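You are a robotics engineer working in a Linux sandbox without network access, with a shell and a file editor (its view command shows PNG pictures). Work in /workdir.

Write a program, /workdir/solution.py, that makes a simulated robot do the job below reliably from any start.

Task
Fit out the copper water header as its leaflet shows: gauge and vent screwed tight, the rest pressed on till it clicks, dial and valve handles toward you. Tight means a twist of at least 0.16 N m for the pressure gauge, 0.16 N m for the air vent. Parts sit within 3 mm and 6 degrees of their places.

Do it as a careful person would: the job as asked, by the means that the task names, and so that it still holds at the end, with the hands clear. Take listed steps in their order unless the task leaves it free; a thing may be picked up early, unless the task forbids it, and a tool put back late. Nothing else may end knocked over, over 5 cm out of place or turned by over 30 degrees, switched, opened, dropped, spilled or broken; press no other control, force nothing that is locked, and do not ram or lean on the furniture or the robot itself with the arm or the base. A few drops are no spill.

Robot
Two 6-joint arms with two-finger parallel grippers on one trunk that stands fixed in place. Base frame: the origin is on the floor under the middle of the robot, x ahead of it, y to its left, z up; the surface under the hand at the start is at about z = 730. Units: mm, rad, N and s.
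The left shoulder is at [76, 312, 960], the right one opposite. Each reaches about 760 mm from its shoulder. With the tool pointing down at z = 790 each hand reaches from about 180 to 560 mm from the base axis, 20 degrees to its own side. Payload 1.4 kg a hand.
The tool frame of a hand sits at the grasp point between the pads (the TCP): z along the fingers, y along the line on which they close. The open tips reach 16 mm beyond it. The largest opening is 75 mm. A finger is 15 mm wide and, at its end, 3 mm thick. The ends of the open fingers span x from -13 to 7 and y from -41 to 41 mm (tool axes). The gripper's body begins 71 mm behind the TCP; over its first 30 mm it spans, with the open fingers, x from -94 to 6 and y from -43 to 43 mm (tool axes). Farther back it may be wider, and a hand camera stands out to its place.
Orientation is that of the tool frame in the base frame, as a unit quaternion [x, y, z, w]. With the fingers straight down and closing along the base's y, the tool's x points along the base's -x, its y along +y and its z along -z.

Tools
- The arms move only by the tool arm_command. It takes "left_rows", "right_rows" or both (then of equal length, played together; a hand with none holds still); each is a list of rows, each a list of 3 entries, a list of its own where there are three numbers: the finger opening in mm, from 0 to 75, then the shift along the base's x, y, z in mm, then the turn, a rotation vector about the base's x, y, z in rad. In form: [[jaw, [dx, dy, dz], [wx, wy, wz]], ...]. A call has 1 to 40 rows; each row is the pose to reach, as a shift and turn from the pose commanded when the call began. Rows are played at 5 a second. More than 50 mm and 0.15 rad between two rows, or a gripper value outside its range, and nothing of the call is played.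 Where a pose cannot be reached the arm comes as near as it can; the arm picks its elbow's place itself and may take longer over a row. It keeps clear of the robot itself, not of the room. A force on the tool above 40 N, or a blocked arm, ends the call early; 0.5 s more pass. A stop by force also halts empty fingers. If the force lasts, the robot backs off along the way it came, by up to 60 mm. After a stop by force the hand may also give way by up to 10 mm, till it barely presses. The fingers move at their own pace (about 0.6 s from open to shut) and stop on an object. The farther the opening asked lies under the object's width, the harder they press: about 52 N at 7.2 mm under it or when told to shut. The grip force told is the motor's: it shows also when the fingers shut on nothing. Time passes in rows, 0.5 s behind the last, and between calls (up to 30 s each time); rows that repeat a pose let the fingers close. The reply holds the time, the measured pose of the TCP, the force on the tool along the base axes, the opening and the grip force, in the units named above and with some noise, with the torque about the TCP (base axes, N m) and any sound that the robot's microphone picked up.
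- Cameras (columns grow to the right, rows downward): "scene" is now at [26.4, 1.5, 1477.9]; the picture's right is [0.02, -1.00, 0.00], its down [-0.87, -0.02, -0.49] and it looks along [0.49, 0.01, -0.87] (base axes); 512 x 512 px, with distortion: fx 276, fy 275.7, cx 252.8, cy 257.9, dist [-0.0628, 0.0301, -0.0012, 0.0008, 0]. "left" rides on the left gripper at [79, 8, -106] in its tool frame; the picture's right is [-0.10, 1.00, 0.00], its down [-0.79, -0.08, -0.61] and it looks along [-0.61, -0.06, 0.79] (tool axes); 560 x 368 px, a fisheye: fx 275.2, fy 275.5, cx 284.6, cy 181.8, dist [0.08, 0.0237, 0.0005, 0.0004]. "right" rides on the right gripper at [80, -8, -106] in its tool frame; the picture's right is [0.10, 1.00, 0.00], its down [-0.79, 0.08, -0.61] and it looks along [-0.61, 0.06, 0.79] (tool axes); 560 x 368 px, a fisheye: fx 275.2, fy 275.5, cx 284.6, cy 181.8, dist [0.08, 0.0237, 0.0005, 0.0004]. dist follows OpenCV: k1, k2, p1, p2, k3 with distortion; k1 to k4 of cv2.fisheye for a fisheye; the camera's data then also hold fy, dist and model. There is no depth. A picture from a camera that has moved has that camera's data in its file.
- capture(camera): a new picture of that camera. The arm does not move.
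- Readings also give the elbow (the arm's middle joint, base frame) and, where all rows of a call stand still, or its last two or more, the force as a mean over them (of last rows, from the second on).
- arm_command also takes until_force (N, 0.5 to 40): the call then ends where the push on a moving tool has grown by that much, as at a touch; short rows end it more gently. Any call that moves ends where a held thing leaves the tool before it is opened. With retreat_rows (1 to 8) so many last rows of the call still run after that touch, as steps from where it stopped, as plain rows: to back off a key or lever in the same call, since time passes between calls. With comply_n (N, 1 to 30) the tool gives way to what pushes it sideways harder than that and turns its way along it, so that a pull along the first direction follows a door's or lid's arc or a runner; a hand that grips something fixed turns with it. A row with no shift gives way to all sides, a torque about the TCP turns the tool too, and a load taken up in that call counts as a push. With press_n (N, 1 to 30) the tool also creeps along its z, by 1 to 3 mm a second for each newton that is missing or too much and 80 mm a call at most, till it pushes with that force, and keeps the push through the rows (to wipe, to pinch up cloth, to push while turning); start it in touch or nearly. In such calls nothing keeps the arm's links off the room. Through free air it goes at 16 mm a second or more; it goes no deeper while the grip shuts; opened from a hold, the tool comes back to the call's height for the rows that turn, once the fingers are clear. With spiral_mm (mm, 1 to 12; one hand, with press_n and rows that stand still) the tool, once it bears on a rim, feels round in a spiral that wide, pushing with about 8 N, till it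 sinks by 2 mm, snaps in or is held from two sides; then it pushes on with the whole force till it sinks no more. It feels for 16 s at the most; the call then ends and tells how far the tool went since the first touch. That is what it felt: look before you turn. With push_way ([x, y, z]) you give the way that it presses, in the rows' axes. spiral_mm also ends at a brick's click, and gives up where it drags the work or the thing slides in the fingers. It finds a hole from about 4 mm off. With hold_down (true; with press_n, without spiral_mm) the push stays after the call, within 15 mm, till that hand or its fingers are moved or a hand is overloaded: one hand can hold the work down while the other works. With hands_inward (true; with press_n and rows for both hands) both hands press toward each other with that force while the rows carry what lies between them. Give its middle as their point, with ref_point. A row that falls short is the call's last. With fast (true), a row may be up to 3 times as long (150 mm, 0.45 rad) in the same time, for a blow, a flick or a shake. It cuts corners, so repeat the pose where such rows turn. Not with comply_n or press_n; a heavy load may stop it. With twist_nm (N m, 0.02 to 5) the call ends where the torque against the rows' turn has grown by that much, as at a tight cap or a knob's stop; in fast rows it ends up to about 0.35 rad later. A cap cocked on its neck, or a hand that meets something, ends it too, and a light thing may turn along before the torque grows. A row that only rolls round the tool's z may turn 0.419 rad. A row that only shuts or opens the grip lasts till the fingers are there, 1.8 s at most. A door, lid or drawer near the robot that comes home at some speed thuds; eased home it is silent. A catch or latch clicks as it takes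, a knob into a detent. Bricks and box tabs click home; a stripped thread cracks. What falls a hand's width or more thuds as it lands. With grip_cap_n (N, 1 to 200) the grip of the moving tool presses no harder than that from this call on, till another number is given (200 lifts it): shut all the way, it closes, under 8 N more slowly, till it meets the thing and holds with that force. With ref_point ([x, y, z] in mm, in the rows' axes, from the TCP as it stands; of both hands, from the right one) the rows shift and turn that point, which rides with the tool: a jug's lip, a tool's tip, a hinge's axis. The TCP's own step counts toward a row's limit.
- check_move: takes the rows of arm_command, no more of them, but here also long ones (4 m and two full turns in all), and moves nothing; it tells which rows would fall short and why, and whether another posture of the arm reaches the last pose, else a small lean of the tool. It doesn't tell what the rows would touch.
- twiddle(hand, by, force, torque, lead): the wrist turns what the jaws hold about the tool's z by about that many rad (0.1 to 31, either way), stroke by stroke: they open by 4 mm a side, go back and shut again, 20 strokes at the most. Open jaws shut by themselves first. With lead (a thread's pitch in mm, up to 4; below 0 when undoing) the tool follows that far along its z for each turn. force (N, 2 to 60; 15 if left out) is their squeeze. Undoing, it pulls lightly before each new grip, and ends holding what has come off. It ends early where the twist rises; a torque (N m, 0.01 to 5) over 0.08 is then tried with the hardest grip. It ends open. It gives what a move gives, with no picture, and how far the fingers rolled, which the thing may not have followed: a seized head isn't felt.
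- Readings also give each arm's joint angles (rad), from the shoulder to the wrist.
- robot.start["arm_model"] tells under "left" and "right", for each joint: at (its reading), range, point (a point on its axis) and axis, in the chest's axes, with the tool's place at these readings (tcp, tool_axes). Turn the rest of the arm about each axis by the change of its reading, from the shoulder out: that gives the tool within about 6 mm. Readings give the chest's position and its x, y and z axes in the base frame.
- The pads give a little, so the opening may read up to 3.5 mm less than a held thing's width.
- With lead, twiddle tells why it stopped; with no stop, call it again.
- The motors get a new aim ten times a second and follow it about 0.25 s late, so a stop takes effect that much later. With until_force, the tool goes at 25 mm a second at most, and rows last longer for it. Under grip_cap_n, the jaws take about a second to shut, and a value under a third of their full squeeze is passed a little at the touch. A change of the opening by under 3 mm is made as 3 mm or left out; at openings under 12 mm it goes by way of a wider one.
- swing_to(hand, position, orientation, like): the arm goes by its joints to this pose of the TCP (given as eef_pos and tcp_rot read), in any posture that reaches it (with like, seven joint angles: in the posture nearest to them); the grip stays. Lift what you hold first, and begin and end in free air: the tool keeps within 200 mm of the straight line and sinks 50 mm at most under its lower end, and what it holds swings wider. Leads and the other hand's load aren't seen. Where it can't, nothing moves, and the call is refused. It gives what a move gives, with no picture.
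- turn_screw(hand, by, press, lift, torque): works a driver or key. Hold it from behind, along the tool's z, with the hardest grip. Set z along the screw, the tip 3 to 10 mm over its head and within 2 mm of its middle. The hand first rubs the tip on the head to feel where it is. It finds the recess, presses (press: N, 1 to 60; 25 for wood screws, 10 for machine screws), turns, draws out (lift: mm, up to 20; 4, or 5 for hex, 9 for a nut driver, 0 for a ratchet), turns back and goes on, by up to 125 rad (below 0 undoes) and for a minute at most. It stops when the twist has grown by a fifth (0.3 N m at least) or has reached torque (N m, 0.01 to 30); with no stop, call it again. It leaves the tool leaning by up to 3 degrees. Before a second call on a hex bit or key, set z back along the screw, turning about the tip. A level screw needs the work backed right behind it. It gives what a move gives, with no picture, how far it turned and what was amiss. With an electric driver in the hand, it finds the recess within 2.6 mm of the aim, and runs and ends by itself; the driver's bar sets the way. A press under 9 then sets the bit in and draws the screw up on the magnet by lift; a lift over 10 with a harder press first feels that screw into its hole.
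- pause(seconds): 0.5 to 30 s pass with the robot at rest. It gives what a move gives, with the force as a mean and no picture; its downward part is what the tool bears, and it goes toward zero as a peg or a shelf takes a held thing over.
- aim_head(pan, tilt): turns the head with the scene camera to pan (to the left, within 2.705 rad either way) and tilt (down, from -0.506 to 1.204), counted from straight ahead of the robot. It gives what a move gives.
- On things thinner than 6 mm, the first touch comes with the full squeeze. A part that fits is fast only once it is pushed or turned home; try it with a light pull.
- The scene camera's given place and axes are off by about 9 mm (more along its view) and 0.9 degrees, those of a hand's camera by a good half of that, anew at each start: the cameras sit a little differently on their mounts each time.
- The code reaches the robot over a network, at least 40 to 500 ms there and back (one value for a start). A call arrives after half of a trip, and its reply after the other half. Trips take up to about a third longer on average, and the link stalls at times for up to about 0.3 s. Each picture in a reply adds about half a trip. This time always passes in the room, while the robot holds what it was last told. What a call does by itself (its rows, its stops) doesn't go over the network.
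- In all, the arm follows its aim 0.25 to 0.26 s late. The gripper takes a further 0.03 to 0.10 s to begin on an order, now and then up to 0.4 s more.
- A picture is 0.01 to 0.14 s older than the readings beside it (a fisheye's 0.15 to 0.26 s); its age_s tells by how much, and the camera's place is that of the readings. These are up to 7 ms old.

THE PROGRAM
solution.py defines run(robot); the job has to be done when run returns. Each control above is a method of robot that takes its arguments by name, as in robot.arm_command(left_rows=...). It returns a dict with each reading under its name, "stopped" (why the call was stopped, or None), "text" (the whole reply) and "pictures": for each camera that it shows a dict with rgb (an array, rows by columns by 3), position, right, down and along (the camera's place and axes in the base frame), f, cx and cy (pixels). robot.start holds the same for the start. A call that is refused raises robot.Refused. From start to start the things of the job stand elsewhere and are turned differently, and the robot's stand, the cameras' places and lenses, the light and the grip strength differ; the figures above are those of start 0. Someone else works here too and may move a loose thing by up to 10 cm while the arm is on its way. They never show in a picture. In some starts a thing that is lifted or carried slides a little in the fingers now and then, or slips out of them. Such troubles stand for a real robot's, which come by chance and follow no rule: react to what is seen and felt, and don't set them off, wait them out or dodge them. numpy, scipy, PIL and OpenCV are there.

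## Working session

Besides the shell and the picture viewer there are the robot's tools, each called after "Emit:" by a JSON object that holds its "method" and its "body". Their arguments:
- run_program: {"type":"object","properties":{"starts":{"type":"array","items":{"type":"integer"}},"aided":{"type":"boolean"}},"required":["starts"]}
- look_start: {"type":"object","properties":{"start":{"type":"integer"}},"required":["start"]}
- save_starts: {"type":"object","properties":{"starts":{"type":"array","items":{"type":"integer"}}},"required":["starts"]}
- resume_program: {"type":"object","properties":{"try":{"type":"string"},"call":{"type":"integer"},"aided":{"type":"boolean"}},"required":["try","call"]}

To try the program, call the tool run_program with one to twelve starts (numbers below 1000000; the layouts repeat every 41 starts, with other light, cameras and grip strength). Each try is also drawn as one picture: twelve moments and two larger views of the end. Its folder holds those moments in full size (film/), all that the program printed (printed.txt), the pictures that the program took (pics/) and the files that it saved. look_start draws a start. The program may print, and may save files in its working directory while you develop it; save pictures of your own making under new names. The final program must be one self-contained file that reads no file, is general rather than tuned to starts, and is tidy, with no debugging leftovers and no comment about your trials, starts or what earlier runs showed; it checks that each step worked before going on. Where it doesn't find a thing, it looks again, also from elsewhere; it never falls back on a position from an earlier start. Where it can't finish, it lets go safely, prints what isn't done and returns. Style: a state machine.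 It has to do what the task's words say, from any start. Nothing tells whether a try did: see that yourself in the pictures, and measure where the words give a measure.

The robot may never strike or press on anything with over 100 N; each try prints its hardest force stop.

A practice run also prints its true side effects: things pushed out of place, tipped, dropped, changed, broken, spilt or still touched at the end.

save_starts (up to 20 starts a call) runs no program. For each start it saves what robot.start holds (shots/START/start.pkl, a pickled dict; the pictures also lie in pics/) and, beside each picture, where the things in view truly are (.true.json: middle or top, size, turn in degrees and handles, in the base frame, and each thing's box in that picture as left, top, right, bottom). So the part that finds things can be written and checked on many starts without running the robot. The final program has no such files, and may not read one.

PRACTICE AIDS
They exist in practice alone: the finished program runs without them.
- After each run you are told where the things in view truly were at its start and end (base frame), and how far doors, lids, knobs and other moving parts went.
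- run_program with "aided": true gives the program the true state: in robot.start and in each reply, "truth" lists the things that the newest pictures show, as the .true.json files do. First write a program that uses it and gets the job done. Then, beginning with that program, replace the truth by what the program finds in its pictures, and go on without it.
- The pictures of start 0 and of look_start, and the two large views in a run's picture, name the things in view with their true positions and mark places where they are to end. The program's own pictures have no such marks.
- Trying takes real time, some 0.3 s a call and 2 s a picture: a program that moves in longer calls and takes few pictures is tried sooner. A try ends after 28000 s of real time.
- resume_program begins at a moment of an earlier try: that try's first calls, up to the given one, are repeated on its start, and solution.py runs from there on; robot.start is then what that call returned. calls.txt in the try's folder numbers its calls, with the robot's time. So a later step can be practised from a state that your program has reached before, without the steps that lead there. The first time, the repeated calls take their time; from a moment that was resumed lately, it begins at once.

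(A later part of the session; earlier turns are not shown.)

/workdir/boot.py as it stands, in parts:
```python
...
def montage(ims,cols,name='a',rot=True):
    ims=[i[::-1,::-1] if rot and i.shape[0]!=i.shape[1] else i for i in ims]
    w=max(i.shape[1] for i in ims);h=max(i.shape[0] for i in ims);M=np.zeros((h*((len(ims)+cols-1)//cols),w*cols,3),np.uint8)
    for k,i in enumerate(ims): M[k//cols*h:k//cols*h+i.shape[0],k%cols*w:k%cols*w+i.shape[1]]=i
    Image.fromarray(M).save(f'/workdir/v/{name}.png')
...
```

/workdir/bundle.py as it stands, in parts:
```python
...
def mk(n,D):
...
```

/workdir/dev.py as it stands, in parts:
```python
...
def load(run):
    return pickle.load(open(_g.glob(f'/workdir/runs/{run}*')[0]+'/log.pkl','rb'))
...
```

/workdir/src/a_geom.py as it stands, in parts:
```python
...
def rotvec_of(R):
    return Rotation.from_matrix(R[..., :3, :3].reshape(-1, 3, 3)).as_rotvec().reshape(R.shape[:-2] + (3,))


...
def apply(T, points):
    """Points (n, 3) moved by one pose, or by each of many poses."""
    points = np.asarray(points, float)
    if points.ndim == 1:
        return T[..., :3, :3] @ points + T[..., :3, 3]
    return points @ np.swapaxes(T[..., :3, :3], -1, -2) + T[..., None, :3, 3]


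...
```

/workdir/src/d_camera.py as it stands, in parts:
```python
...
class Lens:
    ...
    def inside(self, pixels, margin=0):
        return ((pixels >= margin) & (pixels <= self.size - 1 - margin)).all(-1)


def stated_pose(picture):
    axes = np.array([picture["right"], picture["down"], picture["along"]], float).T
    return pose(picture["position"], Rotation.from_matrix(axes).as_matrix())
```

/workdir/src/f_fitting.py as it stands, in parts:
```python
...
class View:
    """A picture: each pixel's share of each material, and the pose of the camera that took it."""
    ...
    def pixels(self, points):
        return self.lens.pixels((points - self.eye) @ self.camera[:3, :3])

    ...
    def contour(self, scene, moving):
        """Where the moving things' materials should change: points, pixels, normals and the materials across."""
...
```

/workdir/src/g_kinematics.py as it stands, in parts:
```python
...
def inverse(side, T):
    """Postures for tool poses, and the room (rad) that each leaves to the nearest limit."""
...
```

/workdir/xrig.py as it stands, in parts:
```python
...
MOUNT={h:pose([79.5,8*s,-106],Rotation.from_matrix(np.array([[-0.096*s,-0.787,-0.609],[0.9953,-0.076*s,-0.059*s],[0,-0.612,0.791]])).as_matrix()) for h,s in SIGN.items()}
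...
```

```bash
cd /workdir; cat > zoomfit.py <<'E'
from bundle import *
def crops(st,kind,n=4,size=300):
    L=load(f'007_start{st}');cams,names,Ts=pickle.load(open(f'boot{st}.pkl','rb'));pics=[p for p in L['pics'] if p['cam']!='scene']
    scene=[(mk(nm,D),T) for nm,T in zip(names,Ts)];c=[]
    for p,C in zip(pics,cams):
        v=View(p,None,C)
        for k,nm in enumerate(names):
            if kind in nm:
                P=apply(Ts[k],scene[k][0].centre);px=v.pixels(P)
                if v.lens.inside(px,35) and px[1]<150: c.append((np.linalg.norm(P-v.eye),p,v,k,px))
    out=[]
    for d,p,v,k,px in sorted(c,key=lambda a:a[0])[:n]:
        w=int(275*44/d);s=size/(2*w);M=np.array([[s,0,size/2-px[0]*s],[0,s,size/2-px[1]*s]]);im=cv2.warpAffine(p['rgb'],M,(size,size),flags=cv2.INTER_CUBIC)
        q=np.rint(v.contour(scene,[k])[1]@M[:,:2].T+M[:,2]).astype(int).clip(0,size-2);im[q[:,1],q[:,0]]=im[q[:,1]+1,q[:,0]]=im[q[:,1],q[:,0]+1]=(0,255,0);out.append(im[::-1,::-1])
    return out
ims=crops(0,'valve',3)+crops(1,'valve',3)+crops(0,'vent',3)+crops(1,'vent',3)+crops(0,'gauge',3)+crops(1,'gauge',3)
montage(ims,6)
E
python3 zoomfit.py; cat > errm.py <<'E'
from boot import *
for st in(0,1):
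    L=load(f'007_start{st}');cams,names,Ts=pickle.load(open(f'boot{st}.pkl','rb'));pics=[p for p in L['pics'] if p['cam']!='scene'];rms=pickle.load(open(f'rms{st}.pkl','rb'))
    for h in SIGN:
        S=[(stated_pose(p)@inv(MOUNT[h]),C@inv(MOUNT[h]),qof(p['state'],h)) for p,C,r in zip(pics,cams,rms) if p['cam']==h and r<.45]
        R=np.array([a for a,b,c in S]);T=np.array([b for a,b,c in S]);Q=inverse(h,R)[0]
        E=inv(R)@T;e=np.hstack([E[:,:3,3],rotvec_of(E)/DEG]);print(st,h,len(S),'tool-frame err mean',e.mean(0),'sd',e.std(0))
        dq=(inverse(h,T)[0]-Q)/DEG;print('   dq mean',np.median(dq,0),'sd',dq.std(0))
        if st==0 and h=='left': print(np.hstack([Q/DEG,e,dq])[:14].round(1))
E
python3 errm.py
```

```text
0 left 30 tool-frame err mean [ 0.95  0.54  4.34 -1.37  0.31 -2.34] sd [5.02 3.35 1.41 0.89 1.1  0.53]
   dq mean [-0.1   1.28 -1.43  1.74  1.33  2.2 ] sd [0.32 0.63 1.32 1.04 0.29 0.4 ]
[[  29.    37.2   92.8    6.6   71.5    1.4    4.6    2.5    3.2   -1.6    1.2   -2.7    0.2    0.9   -0.9    1.3    1.6    2.4]
 [   7.5   25.6  104.7   27.    98.     2.3    1.8   -0.1    2.6   -1.2    1.    -2.3    0.2    1.    -0.9    1.1    1.2    2.6]
 [  30.8   40.    75.6   38.5   68.   -55.1    6.7   -3.9    2.     0.1    1.5   -3.1    0.     0.3    0.3    0.4    1.2    2.7]
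 [  36.9   40.6   81.6   26.6   96.7   49.8   -2.6    5.7    5.6   -2.3    0.    -2.1   -0.4    1.5   -2.     2.2    1.3    2. ]
 [  51.8   25.   103.4    9.8  117.7    5.3    5.5    2.4    5.2   -1.5    1.    -1.4   -0.3    1.1   -0.3    0.4    1.2    1.8]
 [  25.2   43.1   82.2   11.2   60.8  -33.3    6.9   -0.8    1.3   -0.7    1.9   -3.2    0.1    0.6   -0.6    1.3    1.7    2.7]
 [  26.6   38.3   85.8   25.7   74.3  -16.9    5.5    1.9    2.7   -1.1    1.6   -3.    -0.     0.9   -0.7    1.1    1.5    2.7]
 [  28.1   47.3   69.8   36.3   76.3   50.4   -3.2    4.     4.3   -2.3   -0.2   -2.7   -0.1    1.7   -2.6    2.7    1.6    2.2]
 [  37.1   34.7   74.7   40.7   89.2  -15.1    5.7    1.7    3.9   -1.     1.6   -2.6   -0.1    1.    -0.6    1.     1.3    2.5]
 [  50.2   65.7   40.3   74.4   89.7 -100.7    6.    -8.6    3.9    1.5    0.2   -2.6   -0.6    0.5   -0.     1.     0.5    2. ]
 [  39.3   47.8   58.9   48.2  101.2   69.6   -3.2    3.7    6.5   -2.3   -0.6   -1.9   -0.3    2.1   -3.     2.9    1.2    2. ]
 [  26.1   52.4   42.3   58.2   95.7   32.2   -0.5    3.7    5.2   -2.1    0.5   -2.2   -0.1    2.7   -4.3    3.1    1.4    2.3]
 [  23.7   37.4   87.7   39.   109.6  105.4   -6.8   -0.8    6.2   -1.6   -1.5   -2.    -0.6    1.5   -2.     2.4    0.9    2.1]
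 [  39.    31.6   98.6    9.9   99.5   80.9   -5.9    4.5    6.2   -2.2   -0.9   -2.    -0.5    1.3   -1.8    2.5    0.9    1.9]]
0 right 28 tool-frame err mean [-2.73  2.68  1.82  0.59  0.83  4.56] sd [4.32 3.71 1.33 0.93 1.13 0.35]
   dq mean [-0.17  1.23 -2.42  2.24  0.86  4.35] sd [0.51 1.73 3.58 2.44 0.53 0.45]
1 left 28 tool-frame err mean [-1.27 -3.9  -4.81  0.85 -0.15  3.19] sd [2.5  1.91 2.28 0.51 0.6  0.24]
   dq mean [ 0.51 -0.73  0.11  0.1  -0.6  -2.84] sd [0.41 0.86 1.09 0.77 0.45 0.34]
1 right 29 tool-frame err mean [-4.86 -2.76  1.86 -0.47  0.61 -0.77] sd [2.07 1.68 1.56 0.7  0.56 0.54]
   dq mean [-0.84  1.15 -2.02  1.97 -1.   -1.51] sd [0.7  1.09 2.04 1.25 0.59 0.76]
```

View /workdir/v/a.png

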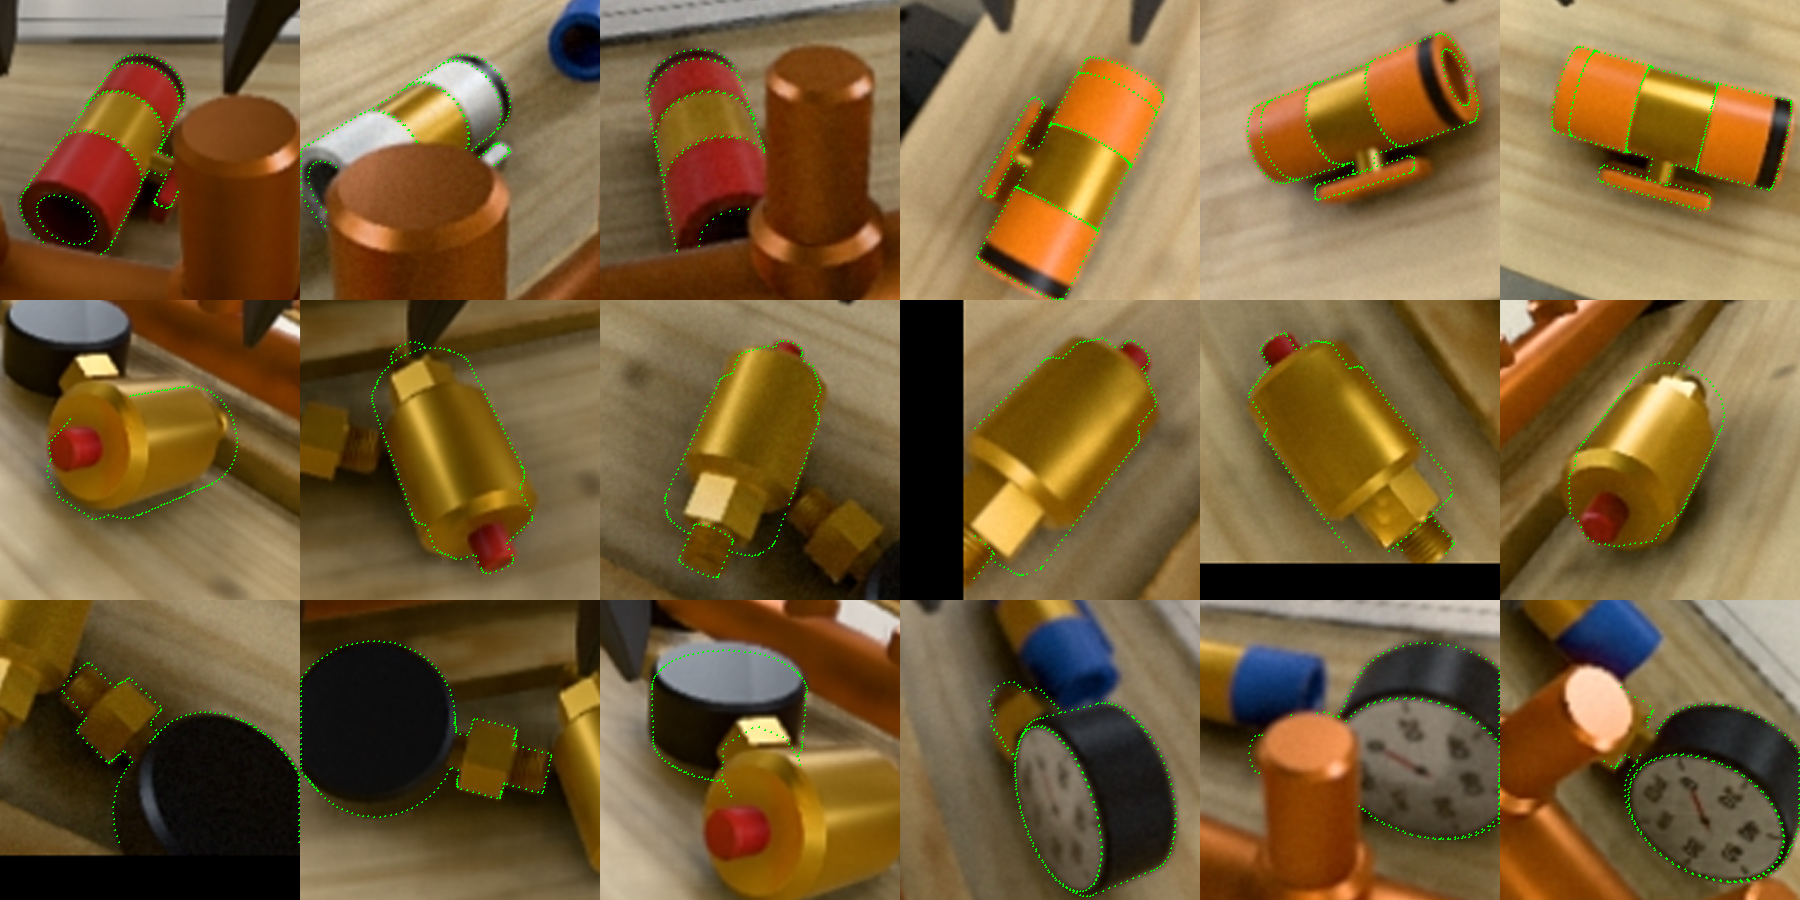

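```bash
cd /workdir && ls && ls src runs && wc -l src/*.py *.py
```

```text
__pycache__
ba0.pkl
ba0.py
boot.py
boot0.pkl
boot0.py
boot1.pkl
bundle.py
cam.py
collect.py
dev.py
dims.pkl
dims.py
errm.py
kin.py
mont.py
pics
pm.py
rect.py
rms0.pkl
rms1.pkl
runs
shots
solution.py
src
start0
up.py
v
xlib.py
xrig.py
zoomfit.py
runs:
002_start1
005_start0
006_start0
007_start0
007_start1
007_start21

src:
a_geom.py
b_shapes.py
c_things.py
d_camera.py
f_fitting.py
g_kinematics.py
   82 src/a_geom.py
  187 src/b_shapes.py
   55 src/c_things.py
   48 src/d_camera.py
  180 src/f_fitting.py
  182 src/g_kinematics.py
   37 ba0.py
   71 boot.py
   22 boot0.py
   71 bundle.py
   17 cam.py
   28 collect.py
   17 dev.py
   31 dims.py
    9 errm.py
   27 kin.py
   14 mont.py
   24 pm.py
   15 rect.py
    3 solution.py
   10 up.py
   65 xlib.py
   64 xrig.py
   17 zoomfit.py
 1276 total
```

```bash
cd /workdir && cat src/a_geom.py src/b_shapes.py src/c_things.py src/d_camera.py
```

```text
import base64
import zlib

import cv2
import numpy as np
from scipy.spatial import ConvexHull
from scipy.spatial.transform import Rotation

# --------------------------------------------------------------------------
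# Poses are 4 x 4 matrices; lengths are in mm and angles in rad.
# --------------------------------------------------------------------------

EX, EY, EZ = np.eye(3)
DEG = np.pi / 180


def unit(v):
    return v / (np.linalg.norm(v, axis=-1, keepdims=True) + 1e-12)


def wrap(angle):
    return (angle + np.pi) % (2 * np.pi) - np.pi


def angle_between(a, b):
    return np.arccos(np.clip((unit(a) * unit(b)).sum(-1), -1, 1))


def turn(rotvec):
    rotvec = np.asarray(rotvec, float)
    return Rotation.from_rotvec(rotvec.reshape(-1, 3)).as_matrix().reshape(rotvec.shape + (3,))


def rotvec_of(R):
    return Rotation.from_matrix(R[..., :3, :3].reshape(-1, 3, 3)).as_rotvec().reshape(R.shape[:-2] + (3,))


def pose(p=(0, 0, 0), R=np.eye(3)):
    p, R = np.asarray(p, float), np.asarray(R, float)
    T = np.zeros(np.broadcast_shapes(p.shape[:-1], R.shape[:-2]) + (4, 4))
    T[..., :3, :3], T[..., :3, 3], T[..., 3, 3] = R, p, 1
    return T


def spin(axis, angle):
    return pose(R=turn(np.asarray(angle, float)[..., None] * axis))


def inv(T):
    Rt = np.swapaxes(T[..., :3, :3], -1, -2)
    return pose(-(Rt @ T[..., :3, 3:])[..., 0], Rt)


def apply(T, points):
    """Points (n, 3) moved by one pose, or by each of many poses."""
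    points = np.asarray(points, float)
    if points.ndim == 1:
        return T[..., :3, :3] @ points + T[..., :3, 3]
    return points @ np.swapaxes(T[..., :3, :3], -1, -2) + T[..., None, :3, 3]


def nudge(shift, rotvec, centre):
    """The motion that turns about centre and then shifts."""
    R = turn(rotvec)
    return pose(np.asarray(shift) + centre - R @ centre, R)


def frame_along(z, x_hint=EX):
    """A rotation whose z axis is z and whose x axis is near x_hint."""
    z = unit(np.asarray(z, float))
    y = np.cross(z, x_hint)
    y = unit(y if np.linalg.norm(y) > 1e-6 else np.cross(z, EY))
    return np.stack([np.cross(y, z), y, z], 1)


def heading(v):
    return np.arctan2(v[..., 1], v[..., 0])


def grid(*axes):
    """Every combination of the given values, as one flat array for each axis."""
    return [a.ravel() for a in np.meshgrid(*axes, indexing="ij")]
# --------------------------------------------------------------------------
# Shapes: every thing is a union of cones and convex blocks, each of one material.
# --------------------------------------------------------------------------

OTHER, WOOD, PAPER, ROBOT, COPPER, BRASS, BLACK, RED, BLUE, WHITE, ORANGE, DIAL, BORE = range(13)
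MATERIALS = 13


class Cone:
    """A cut cone from z0 to z1 of its frame; its ends may show a disc of another material."""

    def __init__(self, z0, z1, r0, r1, material, frame=np.eye(4), ends=(None, None)):
        self.frame = frame @ pose([0, 0, z0])
        self.back = inv(self.frame)
        self.h, self.r0, self.r1, self.material, self.ends = z1 - z0, r0, r1, material, ends
        self.centre = apply(self.frame, [0, 0, self.h / 2])
        self.radius = np.hypot(self.h / 2, max(r0, r1))

    def cast(self, eye, rays):
        e, d = apply(self.back, eye), rays @ self.frame[:3, :3]
        k = (self.r1 - self.r0) / self.h
        re = self.r0 + k * e[2]
        a = d[:, 0] ** 2 + d[:, 1] ** 2 - (k * d[:, 2]) ** 2
        b = e[0] * d[:, 0] + e[1] * d[:, 1] - re * k * d[:, 2]
        disc = b * b - a * (e[0] ** 2 + e[1] ** 2 - re * re)
        t = (-b - np.sqrt(np.maximum(disc, 0))) / np.where(np.abs(a) < 1e-9, 1e-9, a)
        z = e[2] + t * d[:, 2]
        depth = np.where((disc > 0) & (t > 0) & (z >= 0) & (z <= self.h), t, np.inf)
        material = np.full(len(rays), self.material)
        if not 0 <= e[2] <= self.h:
            z, r, end = (0, self.r0, self.ends[0]) if e[2] < 0 else (self.h, self.r1, self.ends[1])
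            t = (z - e[2]) / np.where(np.abs(d[:, 2]) < 1e-9, 1e-9, d[:, 2])
            rho = np.hypot(e[0] + t * d[:, 0], e[1] + t * d[:, 1])
            hit = (t > 0) & (rho <= r)
            depth[hit] = t[hit]
            if end:
                material[hit & (rho < end[0])] = end[1]
        return depth, material

    def outline(self, eye, step):
        """Points on the rims and flanks as seen from eye, with their tangents."""
        e, points, tangents = apply(self.back, eye), [], []
        rims = [(0, self.r0), (self.h, self.r1)]
        rims += [(z, end[0]) for z, end in zip((0, self.h), self.ends) if end]
        for z, r in rims:
            a = np.linspace(0, 2 * np.pi, max(8, int(2 * np.pi * r / step)), endpoint=False)
            points.append(np.stack([r * np.cos(a), r * np.sin(a), 0 * a + z], 1))
            tangents.append(np.stack([-np.sin(a), np.cos(a), 0 * a], 1))
        k = (self.r1 - self.r0) / self.h
        c = (self.r0 + k * e[2]) / (np.hypot(e[0], e[1]) + 1e-9)
        if abs(c) < 1:
            n = max(1, int(self.h / step))
            z = (np.arange(n) + 0.5) * self.h / n
            for a in heading(e) + np.arccos(c) * np.array([1, -1]):
                r = self.r0 + k * z
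                points.append(np.stack([r * np.cos(a), r * np.sin(a), z], 1))
                tangents.append(np.tile(unit(np.array([k * np.cos(a), k * np.sin(a), 1])), (n, 1)))
        return apply(self.frame, np.vstack(points)), np.vstack(tangents) @ self.frame[:3, :3].T

    def distance(self, points):
        p = points @ self.back[:3, :3].T.astype(points.dtype) + self.back[:3, 3].astype(points.dtype)
        a = np.hypot(p[..., 0], p[..., 1]) - max(self.r0, self.r1)
        b = np.abs(p[..., 2] - self.h / 2) - self.h / 2
        return np.hypot(np.maximum(a, 0), np.maximum(b, 0)) + np.minimum(np.maximum(a, b), 0)

    def surface(self, step):
        """Points all over the surface, with their normals and materials."""
        points, normals, materials = [], [], []
        n = max(1, round(self.h / step))
        rings = [(z, self.r0 + (self.r1 - self.r0) * z / self.h, 0, None) for z in (np.arange(n) + 0.5) * self.h / n]
        for z, r, side, end in ((0, self.r0, -1, self.ends[0]), (self.h, self.r1, 1, self.ends[1])):
            rings += [(z, rho, side, end) for rho in np.arange(r - step / 3, 0, -step)]
        for z, r, side, end in rings:
            a = np.linspace(0, 2 * np.pi, max(3, round(2 * np.pi * r / step)), endpoint=False) + z
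            out = np.stack([np.cos(a), np.sin(a), 0 * a], 1)
            points.append(out * r + z * EZ)
            normals.append(0 * out + side * EZ if side else out)
            materials += [end[1] if end and r < end[0] else self.material] * len(a)
        return apply(self.frame, np.vstack(points)), np.vstack(normals) @ self.frame[:3, :3].T, np.array(materials)


class Block:
    """The convex hull of some corners."""

    def __init__(self, corners, material):
        self.corners, self.material = np.asarray(corners, float), material
        hull = ConvexHull(self.corners)
        self.faces = self.corners[hull.simplices], hull.equations[:, :3]
        self.planes = np.unique(hull.equations.round(6), axis=0)
        self.edges = [[self.corners[v] for v in face if v in hull.simplices[j]]
                      for i, face in enumerate(hull.simplices) for j in hull.neighbors[i]
                      if j > i and hull.equations[i, :3] @ hull.equations[j, :3] < 0.9999]
        self.centre = (self.corners.min(0) + self.corners.max(0)) / 2
        self.radius = np.linalg.norm(self.corners - self.centre, axis=1).max()

    def cast(self, eye, rays):
        slope = rays @ self.planes[:, :3].T
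        t = -(self.planes[:, :3] @ eye + self.planes[:, 3]) / np.where(np.abs(slope) < 1e-9, 1e-9, slope)
        near = np.where(slope <= -1e-9, t, -np.inf).max(1)
        far = np.where(slope > -1e-9, t, np.inf).min(1)
        return np.where((near < far) & (near > 0), near, np.inf), np.full(len(rays), self.material)

    def outline(self, eye, step):
        points, tangents = [], []
        for a, b in self.edges:
            n = max(1, int(np.linalg.norm(b - a) / step))
            points.append(a + (b - a) * ((np.arange(n) + 0.5) / n)[:, None])
            tangents.append(np.tile(unit(b - a), (n, 1)))
        return np.vstack(points), np.vstack(tangents)

    def distance(self, points):
        planes = self.planes.astype(points.dtype)
        return (points @ planes[:, :3].T + planes[:, 3]).max(-1)

    def surface(self, step):
        points, normals, rng = [], [], np.random.default_rng(0)
        for (a, b, c), normal in zip(*self.faces):
            n = max(1, round(np.linalg.norm(np.cross(b - a, c - a)) / 2 / step ** 2))
            points.append(rng.dirichlet([1, 1, 1], n) @ np.array([a, b, c]))
            normals.append(np.tile(normal, (n, 1)))
        points = np.vstack(points)
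        return points, np.vstack(normals), np.full(len(points), self.material)


def box(x, y, z, material):
    return Block(np.stack(grid(x, y, z), 1), material)


def rounded_box(x, y, z, r, material):
    """A box whose edges are cut back by r."""
    inner = [(lo + r, hi - r) for lo, hi in (x, y, z)]
    return Block(np.vstack([np.stack(grid(*inner[:i], side, *inner[i + 1:]), 1)
                            for i, side in enumerate((x, y, z))]), material)


def hexagon(z0, z1, flats, material):
    a, z = grid(np.arange(6) * 60 * DEG, (z0, z1))
    r = flats / np.sqrt(3)
    return Block(np.stack([r * np.cos(a), r * np.sin(a), z], 1), material)


class Shape:
    """A rigid union of cones and blocks."""

    def __init__(self, solids):
        self.solids = solids
        self.centres = np.array([s.centre for s in solids])
        self.radii = np.array([s.radius for s in solids])
        self.centre = (self.centres.min(0) + self.centres.max(0)) / 2
        self.radius = (np.linalg.norm(self.centres - self.centre, axis=1) + self.radii).max()
        self._surfaces = {}

    def distance(self, points):
        return np.min([s.distance(points) for s in self.solids], 0)

    def surface(self, step):
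        """Points on the outside, about step apart, with their normals and materials."""
        if step not in self._surfaces:
            p, n, m = (np.concatenate(a) for a in zip(*(s.surface(step) for s in self.solids)))
            outside = self.distance(p + 1.5 * n) > 0
            self._surfaces[step] = p[outside], n[outside], m[outside]
        return self._surfaces[step]

    def outline(self, eye, step):
        return tuple(np.vstack(a) for a in zip(*(s.outline(eye, step) for s in self.solids)))


def cast(scene, eye, rays):
    """Depth, material and index of the first of scene's (shape, pose) pairs that each ray meets."""
    depth = np.full(len(rays), np.inf)
    material, index = np.full(len(rays), -1), np.full(len(rays), -1)

    def pointing_at(centre, radius, e, d):
        reach = (centre - e) @ (centre - e) - radius ** 2
        return np.flatnonzero(d @ (centre - e) > np.sqrt(reach)) if reach > 0 else np.arange(len(d))

    for i, (shape, T) in enumerate(scene):
        some = pointing_at(apply(T, shape.centre), shape.radius, eye, rays)
        e, d = apply(inv(T), eye), rays[some] @ T[:3, :3]
        for solid in shape.solids if len(some) else ():
            few = pointing_at(solid.centre, solid.radius, e, d)
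            if len(few):
                t, m = solid.cast(e, d[few])
                nearer = t < depth[some[few]]
                at = some[few[nearer]]
                depth[at], material[at], index[at] = t[nearer], m[nearer], i
    return depth, material, index
# --------------------------------------------------------------------------
# The kit.  A part's frame sits at its lower end, z along it, x toward its handle or dial.
# The header's frame sits on the bench under its middle, y toward the gauge's end.
# --------------------------------------------------------------------------

BENCH_Z = 730.0
STUB_TOP, SOCKET_TOP = 80.0, 64.0


def valve_shape(colour):
    return Shape([Cone(0, 4.5, 13, 13, BLACK, ends=((8, BORE), None)), Cone(4.5, 22, 13, 13, colour),
                  Cone(22, 42, 13, 13, BRASS), Cone(42, 64, 13, 13, colour, ends=(None, (8, BORE))),
                  Cone(12, 19.5, 3.5, 3.5, BRASS, pose([0, 0, 32], frame_along(EX, EZ))),
                  rounded_box((19, 23), (-4, 4), (16, 48), 1, colour)])


def pipe_shape(colour):
    return Shape([Cone(0, 90, 8, 8, colour, ends=((6, BORE), (6, BORE)))])


def cap_shape():
    return Shape([Cone(0, 4.5, 13, 13, BLACK, ends=((8, BORE), None)), Cone(4.5, 27, 13, 13, BRASS),
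                  Cone(27, 30, 13, 10, BRASS)])


def vent_shape():
    return Shape([Cone(0, 9, 6, 6, BRASS), hexagon(9, 20, 19, BRASS), Cone(20, 23, 13, 16, BRASS),
                  Cone(23, 60, 16, 16, BRASS), Cone(60, 64, 16, 12, BRASS), Cone(64, 72, 5, 5, RED)])


def gauge_shape():
    case = pose([0, 0, 51], frame_along(EX, EZ))
    return Shape([Cone(0, 9, 6, 6, BRASS), hexagon(9, 20, 19, BRASS), Cone(20, 29, 5, 5, BRASS),
                  Cone(-11, -9.5, 22.5, 24, BLACK, case), Cone(-9.5, 9.5, 24, 24, BLACK, case),
                  Cone(9.5, 11, 24, 22.5, BLACK, case, (None, (21, DIAL)))])


def header_shape():
    solids = [Cone(-212, 212, 14, 14, COPPER, pose([0, 0, 32], frame_along(EY)))]
    for y in range(-125, 126, 50):
        at = pose([0, y, 0])
        solids += [Cone(38, 50, 10, 10, COPPER, at), Cone(50, STUB_TOP - 1, 7.5, 7.5, COPPER, at),
                   Cone(STUB_TOP - 1, STUB_TOP, 7.5, 6.5, COPPER, at)]
    for side in (1, -1):
        solids += [Cone(38, SOCKET_TOP, 12, 12, BRASS, pose([0, 190 * side, 0]), (None, (7, BORE))),
                   rounded_box((-18, 18), (158 * side - 6, 158 * side + 6), (10, 50), 1.5, BLACK)]
    return Shape(solids)


HEADER = header_shape()
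TIMBER = Shape([box((-33, 33), (-222, 222), (0, 12), WOOD), box((-125, 85), (268, 302), (0, 40), WOOD),
                box((-90, 85), (-292, -258), (0, 40), WOOD)])
LEAFLET = Shape([Block([[x, y, z] for x, z in ((-97, 0), (97, 0), (0, 265)) for y in (-210, 210)], PAPER)])
OTHER_KIT = Shape([box((-200, 260), (372, 800), (0, 34), OTHER), box((-200, 260), (440, 800), (0, 70), OTHER),
                   box((180, 500), (372, 800), (0, 265), OTHER)])
# --------------------------------------------------------------------------
# Cameras
# --------------------------------------------------------------------------

class Lens:
    """Maps between pixels and directions in the camera's frame (x right, y down, z ahead)."""

    def __init__(self, picture):
        self.focal = np.array([picture["f"], picture["fy"]], float)
        self.middle = np.array([picture["cx"], picture["cy"]], float)
        self.dist, self.fisheye = np.asarray(picture["dist"], float), picture["model"] == "fisheye"
        self.size = np.array(picture["rgb"].shape[1::-1])

    def _bend(self, x, y):
        k, r2 = self.dist, x * x + y * y
        if self.fisheye:
            gain = 1 + r2 * (k[0] + r2 * (k[1] + r2 * (k[2] + r2 * k[3])))
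            return np.stack([x * gain, y * gain], -1)
        gain = 1 + r2 * (k[0] + r2 * (k[1] + r2 * k[4]))
        return np.stack([x * gain + 2 * k[2] * x * y + k[3] * (r2 + 2 * x * x),
                         y * gain + 2 * k[3] * x * y + k[2] * (r2 + 2 * y * y)], -1)

    def pixels(self, points):
        x, y, z = points[..., 0], points[..., 1], points[..., 2]
        if self.fisheye:
            r = np.hypot(x, y) + 1e-9
            scale = np.arctan2(r, z) / r
        else:
            scale = 1 / np.maximum(z, 0.3 * np.hypot(x, y) + 1e-6)
        return self._bend(x * scale, y * scale) * self.focal + self.middle

    def rays(self, pixels):
        goal = (np.asarray(pixels, float) - self.middle) / self.focal
        p = goal.copy()
        for _ in range(8):
            p += 0.85 * (goal - self._bend(p[..., 0], p[..., 1]))
        if self.fisheye:
            a = np.linalg.norm(p, axis=-1, keepdims=True) + 1e-9
            return np.concatenate([p * np.sin(a) / a, np.cos(a)], -1)
        return unit(np.concatenate([p, np.ones_like(p[..., :1])], -1))

    def inside(self, pixels, margin=0):
        return ((pixels >= margin) & (pixels <= self.size - 1 - margin)).all(-1)


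def stated_pose(picture):
    axes = np.array([picture["right"], picture["down"], picture["along"]], float).T
    return pose(picture["position"], Rotation.from_matrix(axes).as_matrix())
```

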